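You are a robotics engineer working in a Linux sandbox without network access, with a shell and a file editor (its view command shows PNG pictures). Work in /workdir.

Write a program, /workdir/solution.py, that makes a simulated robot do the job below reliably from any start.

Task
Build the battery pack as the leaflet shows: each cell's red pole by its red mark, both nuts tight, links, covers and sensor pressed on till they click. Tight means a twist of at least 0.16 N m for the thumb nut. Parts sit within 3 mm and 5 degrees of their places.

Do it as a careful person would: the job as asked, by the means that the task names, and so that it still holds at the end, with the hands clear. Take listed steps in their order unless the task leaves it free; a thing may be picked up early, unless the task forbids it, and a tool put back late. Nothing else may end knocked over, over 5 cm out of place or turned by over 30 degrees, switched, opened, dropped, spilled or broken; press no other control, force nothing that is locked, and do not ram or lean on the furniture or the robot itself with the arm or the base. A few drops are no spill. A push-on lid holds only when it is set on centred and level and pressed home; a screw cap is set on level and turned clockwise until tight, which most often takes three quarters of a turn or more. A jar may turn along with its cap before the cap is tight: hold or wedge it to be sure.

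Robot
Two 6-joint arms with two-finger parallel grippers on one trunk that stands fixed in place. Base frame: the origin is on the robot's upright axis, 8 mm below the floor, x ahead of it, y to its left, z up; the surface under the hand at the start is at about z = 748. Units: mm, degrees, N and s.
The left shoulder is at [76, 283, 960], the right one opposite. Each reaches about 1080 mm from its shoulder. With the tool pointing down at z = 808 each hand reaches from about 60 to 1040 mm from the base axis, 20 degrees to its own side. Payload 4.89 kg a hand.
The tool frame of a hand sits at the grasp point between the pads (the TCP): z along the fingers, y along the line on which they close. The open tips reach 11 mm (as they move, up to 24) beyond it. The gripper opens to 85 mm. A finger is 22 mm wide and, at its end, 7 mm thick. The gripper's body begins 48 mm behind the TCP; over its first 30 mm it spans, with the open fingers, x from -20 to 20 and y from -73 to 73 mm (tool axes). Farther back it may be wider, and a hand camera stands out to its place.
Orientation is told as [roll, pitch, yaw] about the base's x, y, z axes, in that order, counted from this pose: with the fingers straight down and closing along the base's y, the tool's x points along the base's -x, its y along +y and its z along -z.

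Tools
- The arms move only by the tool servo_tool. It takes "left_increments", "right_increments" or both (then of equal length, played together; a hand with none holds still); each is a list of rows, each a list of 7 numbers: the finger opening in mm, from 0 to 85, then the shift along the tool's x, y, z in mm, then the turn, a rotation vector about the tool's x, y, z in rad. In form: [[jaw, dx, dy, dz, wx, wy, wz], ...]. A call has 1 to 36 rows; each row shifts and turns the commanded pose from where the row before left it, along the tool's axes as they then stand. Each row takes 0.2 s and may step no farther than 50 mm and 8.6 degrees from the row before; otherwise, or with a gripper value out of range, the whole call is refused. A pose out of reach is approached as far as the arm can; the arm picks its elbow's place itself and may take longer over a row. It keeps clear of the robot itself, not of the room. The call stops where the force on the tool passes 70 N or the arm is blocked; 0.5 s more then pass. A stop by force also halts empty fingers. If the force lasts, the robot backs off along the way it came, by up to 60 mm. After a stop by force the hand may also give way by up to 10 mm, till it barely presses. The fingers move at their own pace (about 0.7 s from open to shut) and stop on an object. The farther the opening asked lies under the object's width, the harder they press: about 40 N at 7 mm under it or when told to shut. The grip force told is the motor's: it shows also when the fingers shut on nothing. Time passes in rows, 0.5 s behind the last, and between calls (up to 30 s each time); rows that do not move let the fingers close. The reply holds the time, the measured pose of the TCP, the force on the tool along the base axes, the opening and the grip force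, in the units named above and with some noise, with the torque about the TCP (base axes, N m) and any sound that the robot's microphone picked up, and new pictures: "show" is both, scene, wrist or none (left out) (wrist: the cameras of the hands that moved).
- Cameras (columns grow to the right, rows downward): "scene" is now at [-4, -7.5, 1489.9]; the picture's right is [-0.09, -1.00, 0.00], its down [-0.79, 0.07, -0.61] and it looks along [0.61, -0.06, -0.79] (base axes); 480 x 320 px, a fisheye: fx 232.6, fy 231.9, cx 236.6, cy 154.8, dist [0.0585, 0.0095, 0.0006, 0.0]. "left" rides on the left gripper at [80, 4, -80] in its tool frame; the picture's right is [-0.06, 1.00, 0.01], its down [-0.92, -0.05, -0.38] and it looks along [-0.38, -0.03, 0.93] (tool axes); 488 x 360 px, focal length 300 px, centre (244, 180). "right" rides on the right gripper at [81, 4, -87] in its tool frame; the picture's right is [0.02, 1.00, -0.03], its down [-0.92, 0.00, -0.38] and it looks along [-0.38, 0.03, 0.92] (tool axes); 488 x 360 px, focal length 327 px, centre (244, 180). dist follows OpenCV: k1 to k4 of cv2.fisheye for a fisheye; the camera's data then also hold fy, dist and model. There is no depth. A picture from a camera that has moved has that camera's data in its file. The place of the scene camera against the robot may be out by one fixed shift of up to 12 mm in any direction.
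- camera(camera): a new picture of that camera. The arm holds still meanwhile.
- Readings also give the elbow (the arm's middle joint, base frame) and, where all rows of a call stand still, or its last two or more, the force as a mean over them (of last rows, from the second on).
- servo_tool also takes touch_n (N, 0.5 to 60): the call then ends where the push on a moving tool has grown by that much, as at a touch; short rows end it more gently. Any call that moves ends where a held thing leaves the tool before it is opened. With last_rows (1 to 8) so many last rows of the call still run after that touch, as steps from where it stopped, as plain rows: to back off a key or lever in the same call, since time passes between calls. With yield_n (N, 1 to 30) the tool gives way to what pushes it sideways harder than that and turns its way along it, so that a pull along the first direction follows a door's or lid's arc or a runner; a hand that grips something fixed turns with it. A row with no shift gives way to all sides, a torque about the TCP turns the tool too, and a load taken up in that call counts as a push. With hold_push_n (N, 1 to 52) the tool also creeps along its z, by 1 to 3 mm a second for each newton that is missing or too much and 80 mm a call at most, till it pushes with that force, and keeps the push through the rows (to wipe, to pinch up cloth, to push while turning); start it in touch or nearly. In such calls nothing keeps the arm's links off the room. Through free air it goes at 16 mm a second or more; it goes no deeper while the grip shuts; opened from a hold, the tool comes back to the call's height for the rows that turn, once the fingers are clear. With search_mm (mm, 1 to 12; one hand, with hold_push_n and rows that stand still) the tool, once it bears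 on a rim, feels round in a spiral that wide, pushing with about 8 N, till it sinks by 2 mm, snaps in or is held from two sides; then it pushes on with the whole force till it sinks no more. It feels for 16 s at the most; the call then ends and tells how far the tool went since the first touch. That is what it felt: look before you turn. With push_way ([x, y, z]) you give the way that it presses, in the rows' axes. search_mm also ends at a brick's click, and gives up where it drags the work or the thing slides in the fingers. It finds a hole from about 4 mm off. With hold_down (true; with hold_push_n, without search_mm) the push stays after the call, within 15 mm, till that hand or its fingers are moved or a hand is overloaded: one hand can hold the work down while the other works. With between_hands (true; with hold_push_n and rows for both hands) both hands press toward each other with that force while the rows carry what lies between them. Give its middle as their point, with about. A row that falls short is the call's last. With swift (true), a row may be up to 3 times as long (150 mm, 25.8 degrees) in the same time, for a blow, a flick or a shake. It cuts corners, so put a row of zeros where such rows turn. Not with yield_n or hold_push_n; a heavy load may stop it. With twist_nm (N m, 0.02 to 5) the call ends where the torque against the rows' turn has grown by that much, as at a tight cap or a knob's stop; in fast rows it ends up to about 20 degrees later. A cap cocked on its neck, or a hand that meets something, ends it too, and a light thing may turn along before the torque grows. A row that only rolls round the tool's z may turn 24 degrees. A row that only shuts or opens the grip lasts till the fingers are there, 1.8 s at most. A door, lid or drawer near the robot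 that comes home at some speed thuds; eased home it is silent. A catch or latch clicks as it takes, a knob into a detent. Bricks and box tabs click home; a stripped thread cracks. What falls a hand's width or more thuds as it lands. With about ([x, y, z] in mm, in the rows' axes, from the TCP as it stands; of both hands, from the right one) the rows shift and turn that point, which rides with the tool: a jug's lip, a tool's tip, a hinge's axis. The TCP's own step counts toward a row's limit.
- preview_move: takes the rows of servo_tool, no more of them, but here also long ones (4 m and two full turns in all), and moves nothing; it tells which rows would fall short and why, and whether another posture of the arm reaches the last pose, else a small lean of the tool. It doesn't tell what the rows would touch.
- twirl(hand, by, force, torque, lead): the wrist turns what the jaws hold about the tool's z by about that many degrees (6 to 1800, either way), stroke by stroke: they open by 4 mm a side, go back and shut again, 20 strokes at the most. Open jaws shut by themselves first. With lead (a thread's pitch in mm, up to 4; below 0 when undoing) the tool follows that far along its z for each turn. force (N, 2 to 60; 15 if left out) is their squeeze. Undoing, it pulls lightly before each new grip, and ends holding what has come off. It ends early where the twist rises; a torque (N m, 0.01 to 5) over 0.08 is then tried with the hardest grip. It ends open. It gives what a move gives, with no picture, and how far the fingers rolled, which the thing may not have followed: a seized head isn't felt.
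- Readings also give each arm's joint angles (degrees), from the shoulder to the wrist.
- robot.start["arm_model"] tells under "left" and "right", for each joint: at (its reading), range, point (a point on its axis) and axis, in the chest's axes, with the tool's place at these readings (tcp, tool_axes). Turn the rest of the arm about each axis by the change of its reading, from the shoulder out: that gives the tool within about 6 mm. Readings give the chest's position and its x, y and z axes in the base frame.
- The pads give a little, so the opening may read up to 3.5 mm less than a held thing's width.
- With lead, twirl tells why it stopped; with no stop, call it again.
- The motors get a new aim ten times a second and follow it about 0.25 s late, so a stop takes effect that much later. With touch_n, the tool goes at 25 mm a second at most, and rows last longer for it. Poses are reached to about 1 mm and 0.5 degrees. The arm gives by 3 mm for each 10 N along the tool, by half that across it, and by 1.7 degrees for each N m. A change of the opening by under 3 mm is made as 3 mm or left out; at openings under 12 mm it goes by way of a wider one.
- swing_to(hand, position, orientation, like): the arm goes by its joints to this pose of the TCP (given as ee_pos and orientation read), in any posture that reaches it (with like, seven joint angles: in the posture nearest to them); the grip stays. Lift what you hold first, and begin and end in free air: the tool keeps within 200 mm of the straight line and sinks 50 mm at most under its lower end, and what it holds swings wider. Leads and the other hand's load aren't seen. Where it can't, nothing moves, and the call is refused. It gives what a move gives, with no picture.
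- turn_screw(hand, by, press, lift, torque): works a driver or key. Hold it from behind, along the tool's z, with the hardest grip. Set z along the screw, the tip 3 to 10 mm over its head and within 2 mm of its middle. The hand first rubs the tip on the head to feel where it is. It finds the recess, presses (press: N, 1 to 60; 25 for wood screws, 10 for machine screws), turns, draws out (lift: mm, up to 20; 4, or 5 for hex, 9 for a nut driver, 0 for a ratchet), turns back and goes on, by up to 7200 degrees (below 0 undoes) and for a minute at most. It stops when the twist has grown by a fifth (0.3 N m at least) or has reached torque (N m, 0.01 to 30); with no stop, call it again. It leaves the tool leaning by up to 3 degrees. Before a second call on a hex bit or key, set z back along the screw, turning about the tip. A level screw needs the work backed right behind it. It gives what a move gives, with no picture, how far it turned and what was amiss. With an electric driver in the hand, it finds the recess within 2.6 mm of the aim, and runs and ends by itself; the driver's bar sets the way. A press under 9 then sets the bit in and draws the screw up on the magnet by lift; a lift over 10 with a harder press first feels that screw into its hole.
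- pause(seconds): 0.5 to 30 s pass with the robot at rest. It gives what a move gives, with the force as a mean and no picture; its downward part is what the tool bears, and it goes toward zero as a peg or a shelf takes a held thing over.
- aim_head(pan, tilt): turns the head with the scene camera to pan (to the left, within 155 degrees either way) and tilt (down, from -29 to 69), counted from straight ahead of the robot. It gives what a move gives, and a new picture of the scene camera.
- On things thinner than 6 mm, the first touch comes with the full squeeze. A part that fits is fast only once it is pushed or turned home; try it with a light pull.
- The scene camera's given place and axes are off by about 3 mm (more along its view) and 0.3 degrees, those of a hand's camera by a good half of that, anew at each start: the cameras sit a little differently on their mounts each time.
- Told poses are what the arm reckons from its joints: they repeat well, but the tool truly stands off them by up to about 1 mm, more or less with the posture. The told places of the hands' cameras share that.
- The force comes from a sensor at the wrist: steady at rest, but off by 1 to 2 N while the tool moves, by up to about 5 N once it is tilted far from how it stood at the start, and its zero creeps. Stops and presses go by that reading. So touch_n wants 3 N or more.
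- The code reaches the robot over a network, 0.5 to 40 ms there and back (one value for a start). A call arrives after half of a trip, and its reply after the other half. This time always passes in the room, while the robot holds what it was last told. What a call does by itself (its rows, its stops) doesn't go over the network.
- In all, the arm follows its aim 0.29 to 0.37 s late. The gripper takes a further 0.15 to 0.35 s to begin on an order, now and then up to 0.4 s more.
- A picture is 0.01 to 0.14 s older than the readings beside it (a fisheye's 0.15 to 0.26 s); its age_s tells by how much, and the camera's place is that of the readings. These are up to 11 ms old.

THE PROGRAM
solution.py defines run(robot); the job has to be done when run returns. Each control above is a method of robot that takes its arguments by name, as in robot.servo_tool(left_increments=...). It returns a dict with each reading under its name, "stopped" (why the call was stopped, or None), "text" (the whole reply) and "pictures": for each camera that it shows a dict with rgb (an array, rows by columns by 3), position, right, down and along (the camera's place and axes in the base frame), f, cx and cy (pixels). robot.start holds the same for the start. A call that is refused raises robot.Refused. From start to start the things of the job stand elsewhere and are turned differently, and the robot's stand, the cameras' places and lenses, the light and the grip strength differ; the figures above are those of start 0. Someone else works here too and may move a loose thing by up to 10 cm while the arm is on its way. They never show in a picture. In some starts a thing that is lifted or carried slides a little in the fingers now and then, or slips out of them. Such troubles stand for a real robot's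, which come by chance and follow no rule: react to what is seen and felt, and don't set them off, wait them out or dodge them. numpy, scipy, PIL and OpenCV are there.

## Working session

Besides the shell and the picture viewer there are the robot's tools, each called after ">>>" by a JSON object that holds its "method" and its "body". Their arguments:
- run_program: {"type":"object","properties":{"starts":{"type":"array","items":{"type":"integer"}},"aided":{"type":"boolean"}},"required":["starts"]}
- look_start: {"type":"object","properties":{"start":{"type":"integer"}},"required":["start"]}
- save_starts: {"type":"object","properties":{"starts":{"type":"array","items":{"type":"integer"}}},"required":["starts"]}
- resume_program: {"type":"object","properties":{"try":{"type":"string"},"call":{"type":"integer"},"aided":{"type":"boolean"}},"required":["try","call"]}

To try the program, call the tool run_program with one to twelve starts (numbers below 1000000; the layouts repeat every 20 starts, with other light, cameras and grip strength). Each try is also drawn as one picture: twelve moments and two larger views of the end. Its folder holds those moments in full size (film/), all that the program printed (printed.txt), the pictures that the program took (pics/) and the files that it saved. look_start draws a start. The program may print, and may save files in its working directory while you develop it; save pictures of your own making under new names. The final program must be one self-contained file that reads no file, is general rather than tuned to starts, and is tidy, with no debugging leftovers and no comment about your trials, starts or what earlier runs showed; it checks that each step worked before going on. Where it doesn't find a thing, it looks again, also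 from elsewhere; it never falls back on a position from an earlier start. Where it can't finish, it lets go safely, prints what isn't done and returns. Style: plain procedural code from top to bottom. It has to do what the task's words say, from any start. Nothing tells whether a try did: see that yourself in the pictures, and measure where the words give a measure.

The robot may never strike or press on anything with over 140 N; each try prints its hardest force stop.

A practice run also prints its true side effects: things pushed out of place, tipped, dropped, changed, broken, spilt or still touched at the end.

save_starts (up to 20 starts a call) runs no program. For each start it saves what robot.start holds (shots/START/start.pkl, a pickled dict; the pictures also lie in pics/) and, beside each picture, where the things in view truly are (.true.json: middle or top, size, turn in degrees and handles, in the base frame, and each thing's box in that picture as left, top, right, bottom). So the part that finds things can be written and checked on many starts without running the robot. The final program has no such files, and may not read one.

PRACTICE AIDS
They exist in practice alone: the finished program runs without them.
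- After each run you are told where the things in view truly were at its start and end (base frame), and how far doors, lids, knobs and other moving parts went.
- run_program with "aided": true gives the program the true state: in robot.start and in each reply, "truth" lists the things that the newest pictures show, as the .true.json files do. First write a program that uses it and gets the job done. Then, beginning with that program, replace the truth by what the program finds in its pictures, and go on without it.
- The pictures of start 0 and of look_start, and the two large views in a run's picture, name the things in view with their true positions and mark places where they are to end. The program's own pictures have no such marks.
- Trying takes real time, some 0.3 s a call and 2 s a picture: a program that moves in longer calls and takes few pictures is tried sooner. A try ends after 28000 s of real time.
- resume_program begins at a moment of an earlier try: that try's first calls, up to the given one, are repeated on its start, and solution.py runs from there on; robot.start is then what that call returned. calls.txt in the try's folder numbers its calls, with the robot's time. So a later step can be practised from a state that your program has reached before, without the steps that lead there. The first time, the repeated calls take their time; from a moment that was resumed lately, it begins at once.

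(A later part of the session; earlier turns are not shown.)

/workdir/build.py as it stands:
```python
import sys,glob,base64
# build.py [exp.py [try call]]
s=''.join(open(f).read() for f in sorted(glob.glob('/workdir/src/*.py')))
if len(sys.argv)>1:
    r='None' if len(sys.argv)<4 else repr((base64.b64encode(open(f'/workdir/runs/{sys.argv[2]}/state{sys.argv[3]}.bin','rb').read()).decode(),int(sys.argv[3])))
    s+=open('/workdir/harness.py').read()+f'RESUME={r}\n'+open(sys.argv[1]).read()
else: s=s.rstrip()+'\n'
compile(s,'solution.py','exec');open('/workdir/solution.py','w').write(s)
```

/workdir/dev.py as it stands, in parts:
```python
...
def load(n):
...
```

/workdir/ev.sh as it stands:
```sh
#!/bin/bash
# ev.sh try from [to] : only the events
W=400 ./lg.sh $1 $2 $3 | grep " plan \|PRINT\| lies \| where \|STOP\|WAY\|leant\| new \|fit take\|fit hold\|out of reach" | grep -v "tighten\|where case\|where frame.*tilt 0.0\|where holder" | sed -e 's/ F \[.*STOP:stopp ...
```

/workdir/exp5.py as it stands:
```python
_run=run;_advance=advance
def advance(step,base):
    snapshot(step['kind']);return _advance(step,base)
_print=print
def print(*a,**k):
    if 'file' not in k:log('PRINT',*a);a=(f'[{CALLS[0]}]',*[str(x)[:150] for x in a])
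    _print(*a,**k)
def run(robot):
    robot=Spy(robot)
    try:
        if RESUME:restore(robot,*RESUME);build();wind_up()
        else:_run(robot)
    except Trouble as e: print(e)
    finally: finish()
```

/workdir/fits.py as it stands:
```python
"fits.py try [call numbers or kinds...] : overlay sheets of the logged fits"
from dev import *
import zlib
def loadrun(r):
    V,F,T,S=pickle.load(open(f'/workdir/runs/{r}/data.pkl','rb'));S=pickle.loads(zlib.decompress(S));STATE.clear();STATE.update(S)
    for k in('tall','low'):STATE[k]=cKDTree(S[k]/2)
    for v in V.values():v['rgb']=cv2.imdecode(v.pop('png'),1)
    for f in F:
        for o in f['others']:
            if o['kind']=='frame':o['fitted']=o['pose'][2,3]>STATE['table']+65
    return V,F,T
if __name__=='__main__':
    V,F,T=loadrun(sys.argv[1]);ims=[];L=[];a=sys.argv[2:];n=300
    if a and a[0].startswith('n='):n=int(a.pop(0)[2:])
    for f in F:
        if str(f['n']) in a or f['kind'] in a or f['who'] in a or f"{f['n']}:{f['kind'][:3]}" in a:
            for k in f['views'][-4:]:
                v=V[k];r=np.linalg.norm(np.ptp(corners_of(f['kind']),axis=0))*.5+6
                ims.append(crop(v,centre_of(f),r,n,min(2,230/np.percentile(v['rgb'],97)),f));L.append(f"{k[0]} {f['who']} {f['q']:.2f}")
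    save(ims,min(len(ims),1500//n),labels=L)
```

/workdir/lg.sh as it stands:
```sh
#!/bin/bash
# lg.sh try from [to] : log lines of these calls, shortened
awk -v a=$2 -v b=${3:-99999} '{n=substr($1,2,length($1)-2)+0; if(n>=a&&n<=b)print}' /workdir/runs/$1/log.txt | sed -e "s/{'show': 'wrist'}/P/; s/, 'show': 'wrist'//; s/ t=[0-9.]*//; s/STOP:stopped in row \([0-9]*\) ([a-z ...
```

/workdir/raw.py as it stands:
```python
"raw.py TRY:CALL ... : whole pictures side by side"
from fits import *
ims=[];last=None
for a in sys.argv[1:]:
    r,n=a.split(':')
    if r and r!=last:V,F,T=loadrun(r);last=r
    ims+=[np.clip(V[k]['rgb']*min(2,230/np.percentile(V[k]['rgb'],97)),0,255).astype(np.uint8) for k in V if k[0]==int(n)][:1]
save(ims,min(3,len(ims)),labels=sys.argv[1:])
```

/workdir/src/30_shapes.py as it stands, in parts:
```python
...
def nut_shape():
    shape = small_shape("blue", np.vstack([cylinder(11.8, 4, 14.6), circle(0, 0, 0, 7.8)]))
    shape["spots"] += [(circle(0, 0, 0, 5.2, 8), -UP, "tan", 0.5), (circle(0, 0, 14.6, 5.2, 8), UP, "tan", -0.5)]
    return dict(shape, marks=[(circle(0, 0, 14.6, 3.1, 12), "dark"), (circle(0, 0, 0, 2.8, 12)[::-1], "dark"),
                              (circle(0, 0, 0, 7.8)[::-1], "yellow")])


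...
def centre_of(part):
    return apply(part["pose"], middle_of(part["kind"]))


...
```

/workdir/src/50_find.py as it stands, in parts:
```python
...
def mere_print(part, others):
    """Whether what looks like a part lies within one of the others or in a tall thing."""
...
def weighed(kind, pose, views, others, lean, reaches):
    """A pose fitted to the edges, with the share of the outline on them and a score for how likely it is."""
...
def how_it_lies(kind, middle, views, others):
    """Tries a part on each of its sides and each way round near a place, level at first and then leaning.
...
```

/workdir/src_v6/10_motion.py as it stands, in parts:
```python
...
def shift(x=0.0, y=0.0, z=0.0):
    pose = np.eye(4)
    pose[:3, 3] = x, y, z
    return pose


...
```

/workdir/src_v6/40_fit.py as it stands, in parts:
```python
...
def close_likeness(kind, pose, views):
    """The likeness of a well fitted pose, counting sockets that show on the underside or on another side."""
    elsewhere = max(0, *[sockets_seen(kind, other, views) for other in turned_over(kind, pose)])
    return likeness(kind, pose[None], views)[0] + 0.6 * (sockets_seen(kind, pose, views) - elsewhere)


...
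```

```bash
cd /workdir && export OMP_NUM_THREADS=1 OPENBLAS_NUM_THREADS=1 && sed -i 's/(circle(0, 0, 0, 7.8)\[::-1\], "yellow")/(circle(0, 0, 0, 7.8)[::-1], "any")/' src/30_shapes.py;  python build.py exp5.py; python - <<'EOF'
from fits import *
import dev
V,F,T=loadrun('037_start134');f=[f for f in F if f['who']=='lies' and f['n']==246][0];vs=[V[x] for x in f['views']]
p=shift(803,-307.7,746);print(f['before'][:3,3]);s=weighed('nut',p,vs,f['others'],0,(8,5,3,2));print(s[:2],centre_of(dict(f,pose=s[2])),close_likeness('nut',s[2],vs),mere_print(dict(f,pose=s[2]),f['others']))
w=dev.weighed
def W(*a):
    r=w(*a);print(a[4],np.round(r[:2],2),centre_of(dict(f,pose=a[1])).round(),centre_of(dict(f,pose=r[2])).round(),r[2][:3,2].round(1));return r
dev.weighed=W
how_it_lies('nut',f['before'][:3,3],vs,f['others'])
EOF
```

```text
[ 746.48 -303.5   753.11]
(np.float64(1.9828333139419556), 0.8358120861964565) [ 802.95 -307.64  753.11] 1.0970212 False
0 [0.05 0.  ] [ 760. -331.  753.] [ 760. -331.  753.] [0. 0. 1.]
0 [1.39 0.36] [ 799. -308.  757.] [ 801. -309.  755.] [0.9 0.5 0. ]
0 [1.61 0.42] [ 799. -308.  757.] [ 802. -309.  755.] [0.6 0.8 0. ]
0 [1.4  0.37] [ 799. -308.  757.] [ 804. -309.  755.] [-0.7  0.7  0. ]
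0 [1.3  0.29] [ 799. -308.  757.] [ 801. -309.  756.] [-1.   0.3 -0. ]
0 [-0.13  0.03] [ 760. -331.  753.] [ 758. -329.  751.] [ 0. -0. -1.]
0 [1.35 0.36] [ 802. -309.  755.] [ 803. -307.  754.] [-0.5 -0.9 -0. ]
0 [1.32 0.28] [ 804. -309.  755.] [ 802. -307.  754.] [ 0.7 -0.7 -0. ]
0 [1.32 0.26] [ 801. -309.  755.] [ 802. -307.  756.] [-0.8 -0.6 -0. ]
15 [0.05 0.  ] [ 760. -331.  753.] [ 760. -331.  753.] [0. 0. 1.]
15 [1.38 0.4 ] [ 803. -307.  754.] [ 804. -306.  753.] [-0.2 -0.6  0.8]
15 [1.53 0.46] [ 803. -307.  754.] [ 801. -306.  755.] [ 0.6 -0.8  0.1]
15 [1.34 0.43] [ 803. -307.  754.] [ 801. -307.  755.] [ 0.9 -0.3 -0.2]
15 [1.29 0.39] [ 803. -307.  754.] [ 802. -308.  757.] [ 0.6  0.1 -0.8]
15 [-0.25  0.04] [ 760. -331.  753.] [ 759. -330.  752.] [ 0.1 -0.1 -1. ]
15 [1.17 0.35] [ 802. -309.  755.] [ 803. -307.  754.] [-0.5 -0.8 -0.1]
15 [1.15 0.33] [ 801. -306.  755.] [ 802. -308.  755.] [-0.7  0.7 -0.1]
15 [1.29 0.35] [ 804. -309.  755.] [ 802. -307.  755.] [ 0.7 -0.6 -0.3]
```

```bash
cd /workdir && grep "snapshot nut" runs/037_start137/log.txt | head -3; grep -n "FAILED\|not done\|built" runs/03[5-8]*/log.txt | cut -c1-100
```

```text
[265] === snapshot nut
[295] === snapshot nut
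[378] === snapshot nut
runs/035_start122/log.txt:140:[100] PRINT the pack is built
runs/035_start124/log.txt:132:[96] PRINT the pack is built
runs/035_start127/log.txt:132:[96] PRINT the pack is built
runs/037_start121/log.txt:975:[707] PRINT the pack is built
runs/037_start125/log.txt:905:[671] PRINT the pack is built
runs/037_start126/log.txt:841:[441] PRINT FAILED barrier
runs/037_start126/log.txt:843:[442] PRINT not done: barrier, cell, cell, cell, cell, frame, nut, nut
runs/037_start131/log.txt:1075:[747] PRINT the pack is built
runs/037_start134/log.txt:909:[667] PRINT the pack is built
runs/037_start137/log.txt:1021:[738] PRINT the pack is built
runs/038_start140/log.txt:927:[560] PRINT FAILED sensor
runs/038_start140/log.txt:1213:[772] PRINT FAILED black cover
runs/038_start140/log.txt:1215:[773] PRINT not done: sensor, black cover
runs/038_start143/log.txt:1036:[745] PRINT the pack is built
runs/038_start148/log.txt:467:[210] PRINT FAILED barrier
runs/038_start148/log.txt:469:[211] PRINT not done: barrier, cell, cell, cell, cell, frame, nut, nut
runs/038_start149/log.txt:929:[673] PRINT the pack is built
runs/038_start152/log.txt:854:[585] PRINT FAILED nut
runs/038_start152/log.txt:1252:[862] PRINT not done: nut
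runs/038_start155/log.txt:365:[225] PRINT FAILED barrier
runs/038_start155/log.txt:367:[226] PRINT not done: barrier, barrier, cell, cell, cell, cell, frame,
runs/038_start159/log.txt:303:[201] PRINT FAILED barrier
runs/038_start159/log.txt:309:[206] PRINT not done: barrier, barrier, barrier, cell, cell, cell, cel
```

```bash
cd /workdir && python build.py exp5.py 037_start137 295
```

```text
(no output)
```

>>> {"method": "resume_program", "body": {"try": "037_start137", "call": 295, "aided": true}}

```text
start 137: the program ran to its end; ended at 2741 s after 355 calls; force stops 0; side effects: none; picture: runs/039_start137/film.png
truly, at the start (base frame, mm): prismatic cell middle [657.0, 24.0, 791.0], turned 105.0 degrees; prismatic cell middle [483.0, 193.0, 791.0], turned -71.0 degrees; prismatic cell middle [534.0, 278.0, 791.0], turned 107.0 degrees; prismatic cell middle [517.0, 404.0, 791.0], turned -12.0 degrees; heat barrier middle [666.0, 293.0, 782.0], turned -91.0 degrees; heat barrier middle [666.0, 249.0, 782.0], turned -91.0 degrees; heat barrier middle [665.0, 206.0, 782.0], turned -91.0 degrees; top frame middle [441.0, -190.0, 750.0], turned -88.0 degrees; thumb nut middle [634.0, -68.0, 754.0], turned 74.0 degrees; thumb nut middle [628.0, -226.0, 754.0], turned 89.0 degrees; cell link middle [763.0, -91.0, 754.0], turned 27.0 degrees; cell link middle [766.0, -172.0, 755.0], turned -64.0 degrees; cell link middle [683.0, -382.0, 754.0], turned -91.0 degrees; pole cover middle [674.0, -297.0, 755.0], turned 31.0 degrees; pole cover middle [787.0, -324.0, 755.0], turned 38.0 degrees; temperature sensor middle [590.0, -170.0, 753.0], turned -167.0 degrees
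truly, at the end (base frame, mm): prismatic cell middle [558.0, 16.0, 795.0], turned -91.0 degrees; prismatic cell middle [558.0, -46.0, 795.0], turned -91.0 degrees; prismatic cell middle [558.0, -14.0, 795.0], turned 89.0 degrees; prismatic cell middle [557.0, -77.0, 795.0], turned 89.0 degrees; heat barrier middle [558.0, 1.0, 788.0], turned -91.0 degrees; top frame middle [558.0, -30.0, 828.0], turned -90.0 degrees; thumb nut middle [558.0, 49.0, 838.0], turned -12.0 degrees; thumb nut middle [556.0, -108.0, 838.0], turned 58.0 degrees; cell link middle [573.0, 1.0, 839.0], turned -90.0 degrees; cell link middle [573.0, -61.0, 839.0], turned 90.0 degrees; cell link middle [542.0, -30.0, 839.0], turned 88.0 degrees; pole cover middle [542.0, 16.0, 841.0], turned 179.0 degrees; pole cover middle [542.0, -77.0, 841.0], turned 179.0 degrees; temperature sensor middle [573.0, -30.0, 839.0], turned -12.0 degrees
[391] nut: it is not where it was
[650] the pack is built
```

```bash
cd /workdir && ./ev.sh 039_start137 295 440 | cut -c1-140; python - <<'EOF'
import pickle
T=pickle.load(open('/workdir/runs/039_start137/data.pkl','rb'))[2];last=None
for n,ts in T:
    s=[(t['centre'],t['tilt']) for t in ts if 'nut' in t['name']]
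    if n<430 and s and [x[1] for x in s]!=last:print(n,s);last=[x[1] for x in s]
EOF
```

```text
[298] lies nut 0.73 lead 0.81 at [ 674.43 -167.28 761.41] z axis [ 0. -0. -1.]
[298] plan nut right lean 34 fuss 0 cost 132 table [ 420. -158.03 762. ]
[299] fit take nut 0.66 at [ 674.36 -167.41 761.41] yaw 59.5 tilt 180.0
[303] fit hold nut 0.69 at [ 420.04 -157.62 791.08]
[310] where nut 0.78 at [ 420.82 -158.28 757.29] yaw -0.7 tilt 89.9
[310] plan nut right lean 56 fuss 0 cost 129 table [ 420. -150.81 746.05]
[311] fit take nut 0.78 at [ 420.81 -159.01 757.3 ] yaw -0.7 tilt 89.9
[315] fit hold nut 0.71 at [ 420.32 -149.76 775.65]
[322] where nut 0.92 at [ 420.04 -152.33 746.58] yaw -59.9 tilt 0.2
[322] plan nut right lean 0 fuss 0 cost 2 frame [559.32 48.6 830.9 ]
[325] fit take nut 0.85 at [ 419.6 -152.19 746.56] yaw -59.9 tilt 0.2
[329] fit hold nut 0.77 at [559.71 48.26 864.37]
[388] lies nut 0.93 lead 0.36 at [ 627.84 -225.8 746.7 ] z axis [0. 0. 1.]
[388] plan nut right lean 0 fuss 0 cost 0 frame [ 557.55 -108.63 830.61]
[391] fit take nut 0.00 at [ 627.84 -225.8 746.7 ] yaw 69.1 tilt 0.0
[391] PRINT nut: it is not where it was
[393] where nut 0.00 at [ 627.84 -225.8 746.7 ] yaw 69.1 tilt 0.0
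[393] lies nut 0.00 lead 0.04 at [ 613.84 -239.8 746.7 ] z axis [0. 0. 1.]
[398] new nut [ 576 -286 756]2.53
[401] lies nut 0.93 lead 0.48 at [ 575.69 -286.26 746.66] z axis [0. 0. 1.]
[401] plan nut right lean 0 fuss 0 cost 0 frame [ 558.26 -109.02 830.73]
[404] fit take nut 0.86 at [ 575.48 -286.1 746.64] yaw 174.3 tilt 0.0
[408] fit hold nut 0.79 at [ 558.42 -109.06 864.36]
296 [([674.0, -167.0, 754.0], 180), ([628.0, -226.0, 754.0], 0)]
303 [([420.0, -151.0, 792.0], 90)]
315 [([420.0, -151.0, 784.0], 0)]
324 [([420.0, -152.0, 754.0], 0), ([628.0, -226.0, 754.0], 0)]
325 [([420.0, -152.0, 754.0], 0)]
387 [([559.0, 49.0, 838.0], 0), ([628.0, -226.0, 754.0], 0)]
389 [([559.0, 49.0, 838.0], 0)]
390 [([559.0, 49.0, 838.0], 0), ([628.0, -226.0, 754.0], 0)]
402 [([559.0, 49.0, 838.0], 0)]
403 [([559.0, 49.0, 838.0], 0), ([575.0, -286.0, 754.0], 0)]
```

```bash
cd /workdir && python build.py exp8.py
```

```text
(no output)
```

>>> {"method": "run_program", "body": {"starts": [202,204,207,210,213,216,218,219], "aided": true}}

```text
start 202: the program ran to its end; ended at 2985 s after 719 calls; force stops 0; side effects: none; picture: runs/040_start202/film.png
truly, at the start (base frame, mm): prismatic cell middle [470.0, 86.0, 793.0], turned 96.0 degrees; prismatic cell middle [455.0, 162.0, 793.0], turned -132.0 degrees; prismatic cell middle [589.0, 333.0, 793.0], turned 134.0 degrees; prismatic cell middle [448.0, 352.0, 793.0], turned 125.0 degrees; heat barrier middle [711.0, 328.0, 783.0], turned -84.0 degrees; heat barrier middle [715.0, 283.0, 783.0], turned -84.0 degrees; heat barrier middle [720.0, 238.0, 783.0], turned -84.0 degrees; top frame middle [512.0, -174.0, 750.0], turned -96.0 degrees; thumb nut middle [729.0, -128.0, 755.0], turned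 -123.0 degrees; thumb nut middle [708.0, -274.0, 755.0], turned -5.0 degrees; cell link middle [839.0, -163.0, 754.0], turned 174.0 degrees; cell link middle [843.0, -288.0, 754.0], turned 2.0 degrees; cell link middle [860.0, -350.0, 754.0], turned 78.0 degrees; pole cover middle [752.0, -288.0, 755.0], turned -78.0 degrees; temperature sensor middle [764.0, 57.0, 753.0], turned 6.0 degrees; pack case middle [639.0, -6.0, 793.0], turned -84.0 degrees
truly, at the end (base frame, mm): prismatic cell middle [634.0, 41.0, 797.0], turned -84.0 degrees; prismatic cell middle [640.0, -23.0, 797.0], turned -84.0 degrees; prismatic cell middle [637.0, 9.0, 797.0], turned 96.0 degrees; prismatic cell middle [644.0, -55.0, 797.0], turned 96.0 degrees; top frame middle [639.0, -7.0, 831.0], turned -84.0 degrees; thumb nut middle [631.0, 74.0, 841.0], turned -172.0 degrees; thumb nut middle [648.0, -87.0, 841.0], turned 152.0 degrees; cell link middle [652.0, 26.0, 842.0], turned -84.0 degrees; cell link middle [658.0, -37.0, 842.0], turned -84.0 degrees; cell link middle [623.0, -9.0, 842.0], turned 96.0 degrees; pole cover middle [618.0, 39.0, 844.0], turned -148.0 degrees; pole cover middle [628.0, -57.0, 844.0], turned -73.0 degrees; temperature sensor middle [655.0, -6.0, 842.0], turned -15.0 degrees
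[719] the pack is built

start 204: the program ran to its end; ended at 955 s after 156 calls; force stops 0; side effects: none; picture: runs/040_start204/film.png
truly, at the start (base frame, mm): prismatic cell middle [622.0, 100.0, 785.0], turned 111.0 degrees; prismatic cell middle [722.0, 60.0, 785.0], turned 172.0 degrees; prismatic cell middle [611.0, 217.0, 785.0], turned -71.0 degrees; prismatic cell middle [686.0, 388.0, 785.0], turned 50.0 degrees; heat barrier middle [819.0, 198.0, 776.0], turned -95.0 degrees; heat barrier middle [815.0, 155.0, 776.0], turned -95.0 degrees; heat barrier middle [811.0, 114.0, 776.0], turned -95.0 degrees; top frame middle [547.0, -280.0, 745.0], turned -107.0 degrees; thumb nut middle [693.0, -256.0, 749.0], turned -115.0 degrees; thumb nut middle [798.0, -278.0, 749.0], turned 130.0 degrees; cell link middle [864.0, -286.0, 749.0], turned 23.0 degrees; cell link middle [869.0, -380.0, 749.0], turned -5.0 degrees; cell link middle [790.0, -502.0, 749.0], turned -107.0 degrees; pole cover middle [750.0, -424.0, 750.0], turned 102.0 degrees; pole cover middle [893.0, -434.0, 750.0], turned 60.0 degrees; temperature sensor middle [859.0, -87.0, 748.0], turned 25.0 degrees
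truly, at the end (base frame, mm): prismatic cell middle [622.0, 100.0, 785.0], turned 111.0 degrees; prismatic cell middle [722.0, 60.0, 785.0], turned 172.0 degrees; prismatic cell middle [611.0, 217.0, 785.0], turned -71.0 degrees; prismatic cell middle [686.0, 388.0, 785.0], turned 50.0 degrees; heat barrier middle [819.0, 198.0, 776.0], turned -95.0 degrees; heat barrier middle [815.0, 155.0, 776.0], turned -95.0 degrees; heat barrier middle [811.0, 114.0, 776.0], turned -95.0 degrees; top frame middle [547.0, -280.0, 745.0], turned -107.0 degrees; thumb nut middle [693.0, -256.0, 749.0], turned -115.0 degrees; thumb nut middle [798.0, -278.0, 749.0], turned 130.0 degrees; cell link middle [864.0, -286.0, 749.0], turned 23.0 degrees; cell link middle [869.0, -380.0, 749.0], turned -5.0 degrees; cell link middle [790.0, -502.0, 749.0], turned -107.0 degrees; pole cover middle [750.0, -424.0, 750.0], turned 102.0 degrees; pole cover middle [893.0, -434.0, 750.0], turned 60.0 degrees; temperature sensor middle [859.0, -87.0, 748.0], turned 25.0 degrees
[40] barrier: no hand gets at it
[46] barrier: no hand gets at it
[48] barrier: no hand gets at it
[50] barrier: no hand gets at it
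[58] barrier: it is not where it was
[69] barrier: the fingers stand 48.2 mm apart, which does not fit the part
[94] barrier: no hand gets at it
[113] barrier: the fingers stand 44.3 mm apart, which does not fit the part
[142] barrier: no hand gets at it
[145] barrier: no hand gets at it
[151] barrier: no hand gets at it
[152] barrier: no hand gets at it
[154] barrier: no hand gets at it
[155] barrier: no hand gets at it
[155] FAILED barrier
[156] not done: barrier, barrier, barrier, cell, cell, cell, cell, frame, nut, nut, link, link, link, sensor, red cover, black cover

start 207: the program ran to its end; ended at 3225 s after 796 calls; force stops 0; side effects: none; picture: runs/040_start207/film.png
truly, at the start (base frame, mm): prismatic cell middle [535.0, 69.0, 775.0], turned 19.0 degrees; prismatic cell middle [620.0, 267.0, 775.0], turned -62.0 degrees; prismatic cell middle [573.0, 294.0, 775.0], turned 137.0 degrees; prismatic cell middle [623.0, 507.0, 775.0], turned -140.0 degrees; heat barrier middle [758.0, 395.0, 766.0], turned -87.0 degrees; heat barrier middle [760.0, 355.0, 766.0], turned -87.0 degrees; heat barrier middle [763.0, 313.0, 766.0], turned -87.0 degrees; top frame middle [539.0, -162.0, 735.0], turned -51.0 degrees; thumb nut middle [690.0, -46.0, 739.0], turned -124.0 degrees; thumb nut middle [813.0, -212.0, 739.0], turned 30.0 degrees; cell link middle [799.0, -94.0, 739.0], turned 32.0 degrees; cell link middle [826.0, -150.0, 739.0], turned -50.0 degrees; cell link middle [744.0, -144.0, 739.0], turned 48.0 degrees; pole cover middle [859.0, -254.0, 740.0], turned -176.0 degrees; pole cover middle [712.0, -206.0, 740.0], turned -137.0 degrees; temperature sensor middle [779.0, -42.0, 738.0], turned 58.0 degrees
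truly, at the end (base frame, mm): prismatic cell middle [670.0, 112.0, 779.0], turned -87.0 degrees; prismatic cell middle [674.0, 52.0, 779.0], turned -87.0 degrees; prismatic cell middle [672.0, 82.0, 779.0], turned 93.0 degrees; prismatic cell middle [675.0, 22.0, 779.0], turned 93.0 degrees; top frame middle [673.0, 67.0, 810.0], turned -86.0 degrees; thumb nut middle [668.0, 143.0, 820.0], turned 26.0 degrees; thumb nut middle [677.0, -8.0, 820.0], turned -152.0 degrees; cell link middle [686.0, 98.0, 821.0], turned 94.0 degrees; cell link middle [658.0, 66.0, 821.0], turned -87.0 degrees; cell link middle [689.0, 38.0, 821.0], turned -86.0 degrees; pole cover middle [655.0, 111.0, 822.0], turned 156.0 degrees; pole cover middle [661.0, 21.0, 822.0], turned 156.0 degrees; temperature sensor middle [688.0, 68.0, 821.0], turned -17.0 degrees
[64] barrier: it is not where it was
[429] nut: the fingers stand 0.0 mm apart, which does not fit the part
[749] red cover: the fingers stand 0.0 mm apart, which does not fit the part
[796] the pack is built

start 210: the program ran to its end; ended at 2777 s after 693 calls; force stops 0; side effects: none; picture: runs/040_start210/film.png
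truly, at the start (base frame, mm): prismatic cell middle [617.0, 77.0, 786.0], turned -84.0 degrees; prismatic cell middle [619.0, 162.0, 786.0], turned -23.0 degrees; prismatic cell middle [555.0, 213.0, 786.0], turned 18.0 degrees; prismatic cell middle [638.0, 345.0, 786.0], turned -126.0 degrees; heat barrier middle [814.0, 316.0, 777.0], turned -87.0 degrees; heat barrier middle [817.0, 273.0, 777.0], turned -87.0 degrees; heat barrier middle [820.0, 231.0, 777.0], turned -87.0 degrees; top frame middle [618.0, -224.0, 746.0], turned -73.0 degrees; thumb nut middle [733.0, -178.0, 750.0], turned -11.0 degrees; thumb nut middle [826.0, -158.0, 750.0], turned -99.0 degrees; cell link middle [918.0, -94.0, 750.0], turned 97.0 degrees; cell link middle [846.0, -200.0, 750.0], turned 21.0 degrees; cell link middle [930.0, -417.0, 750.0], turned -131.0 degrees; pole cover middle [818.0, -331.0, 750.0], turned -100.0 degrees; pole cover middle [762.0, -431.0, 750.0], turned 162.0 degrees; pack case middle [729.0, -13.0, 786.0], turned -87.0 degrees
truly, at the end (base frame, mm): prismatic cell middle [726.0, 33.0, 790.0], turned -86.0 degrees; prismatic cell middle [730.0, -27.0, 790.0], turned -86.0 degrees; prismatic cell middle [728.0, 3.0, 790.0], turned 93.0 degrees; prismatic cell middle [732.0, -57.0, 790.0], turned 94.0 degrees; heat barrier middle [731.0, -43.0, 783.0], turned -87.0 degrees; heat barrier middle [729.0, -13.0, 783.0], turned -87.0 degrees; top frame middle [729.0, -13.0, 822.0], turned -86.0 degrees; thumb nut middle [724.0, 64.0, 832.0], turned -83.0 degrees; thumb nut middle [734.0, -89.0, 832.0], turned 161.0 degrees; cell link middle [742.0, 18.0, 833.0], turned -86.0 degrees; cell link middle [746.0, -42.0, 833.0], turned 94.0 degrees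; cell link middle [713.0, -14.0, 833.0], turned 93.0 degrees; pole cover middle [711.0, 32.0, 834.0], turned -149.0 degrees; pole cover middle [716.0, -59.0, 834.0], turned 93.0 degrees; temperature sensor middle [744.0, -12.0, 833.0], turned 131.0 degrees
[510] link: the fingers met something on their way to it
[517] link: the fingers met something on their way to it
[693] the pack is built

start 213: the program ran to its end; ended at 3170 s after 697 calls; force stops 0; side effects: none; picture: runs/040_start213/film.png
truly, at the start (base frame, mm): prismatic cell middle [641.0, 166.0, 780.0], turned -21.0 degrees; prismatic cell middle [855.0, 46.0, 780.0], turned 101.0 degrees; prismatic cell middle [615.0, 287.0, 780.0], turned -102.0 degrees; prismatic cell middle [666.0, 349.0, 780.0], turned 7.0 degrees; heat barrier middle [800.0, 289.0, 771.0], turned -92.0 degrees; heat barrier middle [799.0, 245.0, 771.0], turned -92.0 degrees; heat barrier middle [797.0, 200.0, 771.0], turned -92.0 degrees; top frame middle [576.0, -227.0, 738.0], turned -95.0 degrees; thumb nut middle [690.0, -191.0, 742.0], turned 113.0 degrees; thumb nut middle [795.0, -315.0, 742.0], turned -93.0 degrees; cell link middle [838.0, -214.0, 742.0], turned -42.0 degrees; cell link middle [790.0, -223.0, 742.0], turned -94.0 degrees; cell link middle [650.0, -474.0, 742.0], turned -29.0 degrees; pole cover middle [723.0, -298.0, 743.0], turned -86.0 degrees; pole cover middle [682.0, -411.0, 743.0], turned -105.0 degrees; temperature sensor middle [829.0, -33.0, 741.0], turned -137.0 degrees
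truly, at the end (base frame, mm): prismatic cell middle [685.0, -49.0, 784.0], turned -92.0 degrees; prismatic cell middle [688.0, 15.0, 784.0], turned -92.0 degrees; prismatic cell middle [686.0, -17.0, 784.0], turned 88.0 degrees; prismatic cell middle [684.0, -80.0, 784.0], turned 88.0 degrees; heat barrier middle [685.0, -64.0, 776.0], turned -92.0 degrees; heat barrier middle [686.0, -32.0, 776.0], turned -92.0 degrees; heat barrier middle [687.0, -1.0, 776.0], turned -92.0 degrees; top frame middle [686.0, -32.0, 818.0], turned -92.0 degrees; thumb nut middle [688.0, 48.0, 828.0], turned 172.0 degrees; thumb nut middle [721.0, -288.0, 745.0], turned -84.0 degrees; cell link middle [700.0, -65.0, 829.0], turned 88.0 degrees; cell link middle [703.0, -1.0, 829.0], turned 88.0 degrees; cell link middle [670.0, -32.0, 829.0], turned 88.0 degrees; pole cover middle [671.0, 16.0, 831.0], turned 169.0 degrees; pole cover middle [668.0, -79.0, 831.0], turned -179.0 degrees; temperature sensor middle [702.0, -33.0, 829.0], turned -1.0 degrees
[385] nut: it is not to be seen
[423] nut: it is not to be seen
[423] FAILED nut
[611] black cover: the fingers met something on their way to it
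[621] black cover: the fingers met something on their way to it
[630] black cover: the fingers met something on their way to it
[641] black cover: the fingers met something on their way to it
[697] not done: nut

start 216: the program ran to its end; ended at 3301 s after 755 calls; force stops 0; side effects: none; picture: runs/040_start216/film.png
truly, at the start (base frame, mm): prismatic cell middle [468.0, 224.0, 792.0], turned -69.0 degrees; prismatic cell middle [495.0, 345.0, 792.0], turned 163.0 degrees; prismatic cell middle [599.0, 320.0, 792.0], turned -107.0 degrees; prismatic cell middle [547.0, 437.0, 792.0], turned 126.0 degrees; heat barrier middle [708.0, 389.0, 783.0], turned -86.0 degrees; heat barrier middle [711.0, 345.0, 783.0], turned -86.0 degrees; heat barrier middle [714.0, 300.0, 783.0], turned -86.0 degrees; top frame middle [543.0, -158.0, 750.0], turned -93.0 degrees; thumb nut middle [706.0, -15.0, 754.0], turned -90.0 degrees; thumb nut middle [626.0, -85.0, 754.0], turned 10.0 degrees; cell link middle [800.0, -73.0, 754.0], turned -87.0 degrees; cell link middle [814.0, -189.0, 754.0], turned -171.0 degrees; cell link middle [816.0, -321.0, 754.0], turned -122.0 degrees; pole cover middle [779.0, -231.0, 757.0], turned -53.0 degrees; pole cover middle [696.0, -231.0, 755.0], turned 18.0 degrees; temperature sensor middle [688.0, -100.0, 753.0], turned -111.0 degrees
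truly, at the end (base frame, mm): prismatic cell middle [624.0, 106.0, 796.0], turned -86.0 degrees; prismatic cell middle [626.0, 74.0, 796.0], turned 94.0 degrees; prismatic cell middle [629.0, 42.0, 796.0], turned -86.0 degrees; prismatic cell middle [631.0, 11.0, 796.0], turned 94.0 degrees; top frame middle [628.0, 59.0, 829.0], turned -86.0 degrees; thumb nut middle [621.0, 138.0, 840.0], turned -132.0 degrees; thumb nut middle [633.0, -22.0, 840.0], turned -31.0 degrees; cell link middle [641.0, 91.0, 841.0], turned 94.0 degrees; cell link middle [646.0, 28.0, 841.0], turned 94.0 degrees; cell link middle [612.0, 57.0, 841.0], turned 94.0 degrees; pole cover middle [609.0, 105.0, 842.0], turned 122.0 degrees; pole cover middle [615.0, 10.0, 842.0], turned -77.0 degrees; temperature sensor middle [674.0, -250.0, 753.0], turned -34.0 degrees
[234] frame: the fingers met something on their way to it
[576] sensor: the fingers met something on their way to it
[585] sensor: the fingers met something on their way to it
[594] sensor: the fingers met something on their way to it
[603] sensor: the fingers met something on their way to it
[611] sensor: the fingers met something on their way to it
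[620] sensor: the fingers met something on their way to it
[625] sensor: the fingers met something on their way to it
[632] sensor: the fingers met something on their way to it
[638] sensor: the fingers met something on their way to it
[645] sensor: the fingers met something on their way to it
[651] sensor: the fingers met something on their way to it
[659] sensor: the fingers met something on their way to it
[668] sensor: the fingers met something on their way to it
[668] FAILED sensor
[755] not done: sensor

start 218: the program ran to its end; ended at 2396 s after 600 calls; force stops 0; side effects: none; picture: runs/040_start218/film.png
truly, at the start (base frame, mm): prismatic cell middle [427.0, 132.0, 795.0], turned -102.0 degrees; prismatic cell middle [502.0, 217.0, 795.0], turned 99.0 degrees; prismatic cell middle [537.0, 287.0, 795.0], turned -165.0 degrees; prismatic cell middle [550.0, 405.0, 795.0], turned -166.0 degrees; heat barrier middle [647.0, 318.0, 785.0], turned -90.0 degrees; heat barrier middle [647.0, 274.0, 785.0], turned -90.0 degrees; heat barrier middle [647.0, 229.0, 785.0], turned -90.0 degrees; top frame middle [449.0, -232.0, 753.0], turned -114.0 degrees; thumb nut middle [625.0, -155.0, 757.0], turned 39.0 degrees; thumb nut middle [593.0, -218.0, 757.0], turned -156.0 degrees; cell link middle [691.0, -168.0, 757.0], turned -60.0 degrees; cell link middle [703.0, -243.0, 757.0], turned -83.0 degrees; cell link middle [696.0, -345.0, 757.0], turned 147.0 degrees; pole cover middle [613.0, -309.0, 758.0], turned -175.0 degrees; pole cover middle [715.0, -413.0, 758.0], turned -102.0 degrees; temperature sensor middle [738.0, 49.0, 755.0], turned 178.0 degrees
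truly, at the end (base frame, mm): prismatic cell middle [542.0, 41.0, 799.0], turned -90.0 degrees; prismatic cell middle [543.0, -22.0, 799.0], turned -90.0 degrees; prismatic cell middle [542.0, 9.0, 799.0], turned 90.0 degrees; prismatic cell middle [542.0, -53.0, 799.0], turned 90.0 degrees; heat barrier middle [543.0, -37.0, 791.0], turned -90.0 degrees; heat barrier middle [542.0, -6.0, 791.0], turned -90.0 degrees; heat barrier middle [543.0, 25.0, 791.0], turned -90.0 degrees; top frame middle [542.0, -6.0, 831.0], turned -89.0 degrees; thumb nut middle [542.0, 73.0, 842.0], turned -85.0 degrees; thumb nut middle [543.0, -86.0, 842.0], turned 173.0 degrees; cell link middle [557.0, 26.0, 843.0], turned -90.0 degrees; cell link middle [558.0, -37.0, 843.0], turned -89.0 degrees; cell link middle [526.0, -6.0, 843.0], turned 91.0 degrees; pole cover middle [526.0, 41.0, 845.0], turned -179.0 degrees; pole cover middle [527.0, -53.0, 845.0], turned 26.0 degrees; temperature sensor middle [558.0, -6.0, 843.0], turned -8.0 degrees
[600] the pack is built

start 219: the program ran to its end; ended at 3346 s after 790 calls; force stops 0; side effects: pk cell0 was dropped, not set down; picture: runs/040_start219/film.png
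truly, at the start (base frame, mm): prismatic cell middle [495.0, 183.0, 780.0], turned -77.0 degrees; prismatic cell middle [565.0, 261.0, 780.0], turned 137.0 degrees; prismatic cell middle [334.0, 169.0, 780.0], turned -114.0 degrees; prismatic cell middle [567.0, 343.0, 780.0], turned -71.0 degrees; heat barrier middle [679.0, 223.0, 770.0], turned -93.0 degrees; heat barrier middle [677.0, 180.0, 770.0], turned -93.0 degrees; heat barrier middle [674.0, 137.0, 770.0], turned -93.0 degrees; top frame middle [419.0, -314.0, 739.0], turned -83.0 degrees; thumb nut middle [745.0, -220.0, 743.0], turned 18.0 degrees; thumb nut middle [602.0, -458.0, 743.0], turned -50.0 degrees; cell link middle [739.0, -86.0, 742.0], turned 87.0 degrees; cell link middle [622.0, -229.0, 742.0], turned -166.0 degrees; cell link middle [683.0, -458.0, 742.0], turned -89.0 degrees; pole cover middle [682.0, -215.0, 743.0], turned 43.0 degrees; pole cover middle [686.0, -377.0, 743.0], turned 170.0 degrees; temperature sensor middle [673.0, -85.0, 741.0], turned 74.0 degrees
truly, at the end (base frame, mm): prismatic cell middle [552.0, -61.0, 783.0], turned -156.0 degrees; prismatic cell middle [524.0, -73.0, 783.0], turned 24.0 degrees; prismatic cell middle [496.0, -86.0, 783.0], turned -156.0 degrees; prismatic cell middle [469.0, -98.0, 783.0], turned 25.0 degrees; heat barrier middle [482.0, -92.0, 776.0], turned -156.0 degrees; heat barrier middle [510.0, -79.0, 776.0], turned -155.0 degrees; heat barrier middle [538.0, -67.0, 776.0], turned -156.0 degrees; top frame middle [510.0, -80.0, 815.0], turned -156.0 degrees; thumb nut middle [581.0, -48.0, 825.0], turned -133.0 degrees; thumb nut middle [440.0, -111.0, 825.0], turned -57.0 degrees; cell link middle [544.0, -81.0, 826.0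], turned -156.0 degrees; cell link middle [488.0, -106.0, 826.0], turned -156.0 degrees; cell link middle [504.0, -66.0, 826.0], turned 24.0 degrees; pole cover middle [545.0, -47.0, 828.0], turned 114.0 degrees; pole cover middle [462.0, -84.0, 828.0], turned 87.0 degrees; temperature sensor middle [516.0, -93.0, 826.0], turned -88.0 degrees
[151] barrier: it does not go into its seat
[192] barrier: it does not go into its seat
[681] red cover: the fingers met something on their way to it
[687] red cover: the fingers met something on their way to it
[696] red cover: it does not come free
[702] red cover: the fingers met something on their way to it
[711] red cover: it does not come free
[718] red cover: the fingers met something on their way to it
[790] the pack is built
```

```bash
cd /workdir && export OMP_NUM_THREADS=1 OPENBLAS_NUM_THREADS=1 && W=170 ./ev.sh 040_start204 0 115 | cut -c1-170; python raw.py 040_start204:8 :12 :40 :46 :48 :50
```

```text
[24] new cell [684 386 776]1.91 [721 59 779]1.84 [620 98 777]1.63 [610 215 777]1.51 [697 -83 777]0.61
[24] new barrier [ 991 -635 779]1.44 [1068 -638 777]1.41 [ 988 -541 773]1.39 [1102 -727 777]1.38 [1094 -588 779]1.29
[24] new frame [ 547 -280 745]2.00 [ 969 -150 751]0.85 [ 970 -388 748]0.84 [ 760 -172 747]0.74
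[24] new link [ 790 -503 749]2.29 [ 868 -379 750]2.23 [ 864 -286 749]1.92 [ 857 -377 763]1.24 [ 791 -489 767]1.08
[24] new nut [ 693 -256 750]2.38 [ 798 -278 750]2.33
[24] new holder [ 815 -176 748]2.72 [ 639 -439 749]2.04 [ 650 -324 746]1.94 [ 645 -382 742]1.74
[24] new sensor [859 -87 752]1.58
[24] new red cover [ 893 -434 751]1.64 [ 716 -131 756]0.53
[24] new black cover [ 750 -424 749]2.26 [ 665 -449 749]1.57 [ 612 -444 749]1.53 [ 678 -319 749]1.50
[40] where barrier 0.22 at [ 987.97 -540.29 742.01] yaw -89.2 tilt 4.4
[40] lies barrier 0.27 lead 0.08 at [ 998.88 -556.15 745.52] z axis [-0.33 0.24 0.91]
[40] where barrier 0.22 at [ 987.97 -540.29 742.01] yaw -89.2 tilt 4.4
[40] lies barrier 0.37 lead 0.04 at [1017.46 -537.08 768.34] z axis [-1. 0.07 0.03]
[40] plan barrier right lean 3 fuss 7 cost 2070 table [0. 0. 0.]
[40] PRINT barrier: no hand gets at it
[40] NOWAY right [ 914.13 -464.37 871.83] [ 969.48 -634.22 875. ]
[44] where barrier 0.12 at [ 991.38 -635.8 749.24] yaw 30.7 tilt 0.9
[44] lies barrier 0.44 lead 0.10 at [1012.18 -682.83 784.16] z axis [-0.99 0.12 0. ]
[46] where barrier 0.09 at [ 987.93 -635.69 750.24] yaw 27.8 tilt 0.6
[46] lies barrier 0.47 lead 0.07 at [1010.28 -682.4 790.19] z axis [-0.98 0.1 -0.19]
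[46] plan barrier right lean 14 fuss 10 cost 1292 table [0. 0. 0.]
[46] PRINT barrier: no hand gets at it
[46] TIGHTWAY right room 17 2 8 [1004.06 -630.46 970.8 ]
[47] where barrier 0.48 at [1069.26 -638.44 747.86] yaw 86.5 tilt 0.2
[47] lies barrier 0.52 lead 0.26 at [1135.58 -636.13 779.48] z axis [-0.09 -1. 0. ]
[48] where barrier 0.57 at [1069.37 -639.45 748.5 ] yaw 85.2 tilt 0.7
[48] lies barrier 0.11 lead 0.02 at [1113.41 -632.5 767.17] z axis [-0.83 -0.56 0. ]
[48] plan barrier right lean 40 fuss 44 cost 1254 table [0. 0. 0.]
[48] PRINT barrier: no hand gets at it
[49] where barrier 0.58 at [1017.15 -547.11 765.58] yaw -92.7 tilt 88.8
[49] lies barrier 0.55 lead 0.01 at [ 962.64 -586.09 772.53] z axis [ 1. -0.06 0. ]
[50] where barrier 0.31 at [1020.7 -547.23 765.38] yaw -92.4 tilt 88.0
[50] lies barrier 0.49 lead 0.17 at [ 960.87 -549.41 783.98] z axis [ 1. -0.06 0. ]
[50] plan barrier right lean 42 fuss 17 cost 2087 table [0. 0. 0.]
[50] plan barrier right lean 41 fuss 22 cost 2086 table [0. 0. 0.]
[50] plan barrier right lean 41 fuss 24 cost 2076 table [0. 0. 0.]
[50] plan barrier right lean 41 fuss 23 cost 2074 table [0. 0. 0.]
[50] plan barrier right lean 41 fuss 24 cost 2083 table [0. 0. 0.]
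[50] plan barrier right lean 42 fuss 17 cost 2087 table [0. 0. 0.]
[50] plan barrier right lean 42 fuss 17 cost 2087 table [0. 0. 0.]
[50] PRINT barrier: no hand gets at it
[53] where barrier 0.43 at [1010.78 -683.53 790.39] yaw 0.9 tilt 99.7
[53] lies barrier 0.34 lead 0.14 at [1012.72 -683.15 783.82] z axis [-0.99 0.11 0. ]
[56] where barrier 0.46 at [1010.55 -683.05 790.08] yaw -1.6 tilt 100.1
[56] lies barrier 0.48 lead 0.12 at [ 951.97 -676.55 779.28] z axis [ 0.98 -0.11 0.19]
[56] plan barrier right lean 20 fuss 44 cost 338 table [518.91 -96.48 743.39]
[56] TIGHTWAY right room 17 2 2 [ 971.04 -670.17 832.53]
[58] fit take barrier 0.24 at [1010.3 -682.98 790.08] yaw -1.6 tilt 100.1
[58] PRINT barrier: it is not where it was
[63] where barrier 0.41 at [1010.51 -684.52 790.14] yaw 4.7 tilt 101.0
[63] lies barrier 0.33 lead 0.00 at [1015.76 -647.67 778.21] z axis [-0.99 0.11 0.02]
[66] where barrier 0.43 at [1010.5 -683.16 789.82] yaw -0.9 tilt 100.0
[66] lies barrier 0.48 lead 0.10 at [ 952. -676.6 778.62] z axis [ 0.97 -0.11 0.2 ]
[66] plan barrier right lean 22 fuss 52 cost 271 table [ 540. -105.22 743.39]
[67] fit take barrier 0.25 at [1010.06 -683.52 789.8 ] yaw -1.0 tilt 100.0
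[69] PRINT barrier: the fingers stand 48.2 mm apart,which does not fit the part
[74] NOWAY right [ 946.17 -663.13 875.91] [ 961.04 -657.65 877.9 ]
[76] lies barrier 0.36 lead 0.12 at [ 966.37 -662.8 774.94] z axis [ 0.93 -0.3 0.22]
[80] lies barrier 0.24 lead 0.04 at [1029.27 -674.82 777.79] z axis [-0.9 0.3 -0.32]
[86] new barrier [ 998 -582 772]1.91
[88] lies barrier 0.76 lead 0.10 at [ 969.06 -553.36 766.44] z axis [ 0.9 -0.25 0.36]
[90] lies barrier 0.50 lead 0.07 at [1021.52 -586.49 776.89] z axis [-1. 0.06 0. ]
[94] new barrier [ 987 -597 794]1.44 [ 864 -387 777]1.25 [ 797 -499 771]1.14
[94] plan barrier right lean 10 fuss 10 cost 2067 table [0. 0. 0.]
[94] plan barrier right lean 10 fuss 10 cost 2067 table [0. 0. 0.]
[94] plan barrier right lean 10 fuss 10 cost 2067 table [0. 0. 0.]
[94] plan barrier right lean 10 fuss 10 cost 2067 table [0. 0. 0.]
[94] plan barrier right lean 10 fuss 10 cost 2067 table [0. 0. 0.]
[94] plan barrier right lean 10 fuss 10 cost 2067 table [0. 0. 0.]
[94] plan barrier right lean 10 fuss 10 cost 2067 table [0. 0. 0.]
[94] PRINT barrier: no hand gets at it
[99] new barrier [ 988 -572 814]1.55
[103] lies barrier 0.48 lead 0.24 at [ 990.43 -537.89 773. ] z axis [-0.04 -0.39 0.92]
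[106] lies barrier 0.46 lead 0.06 at [1031.81 -481.79 786.45] z axis [-1. 0.06 0. ]
[107] lies barrier 0.49 lead 0.27 at [ 971.31 -467.04 779.63] z axis [ 0.98 -0.07 0.19]
[110] new barrier [ 797 -494 764]1.44
[110] plan barrier right lean 8 fuss 25 cost 2078 table [0. 0. 0.]
[110] plan barrier right lean 22 fuss 54 cost 1154 table [0. 0. 0.]
[110] plan barrier right lean 31 fuss 27 cost 291 table [518.91 -96.48 743.39]
[110] TIGHTWAY right room 27 -3 -3 [ 963.54 -463.74 942.34]
[111] fit take barrier 0.27 at [ 971.03 -466.8 779.61] yaw -22.5 tilt 79.0
[113] PRINT barrier: the fingers stand 44.3 mm apart,which does not fit the part
```

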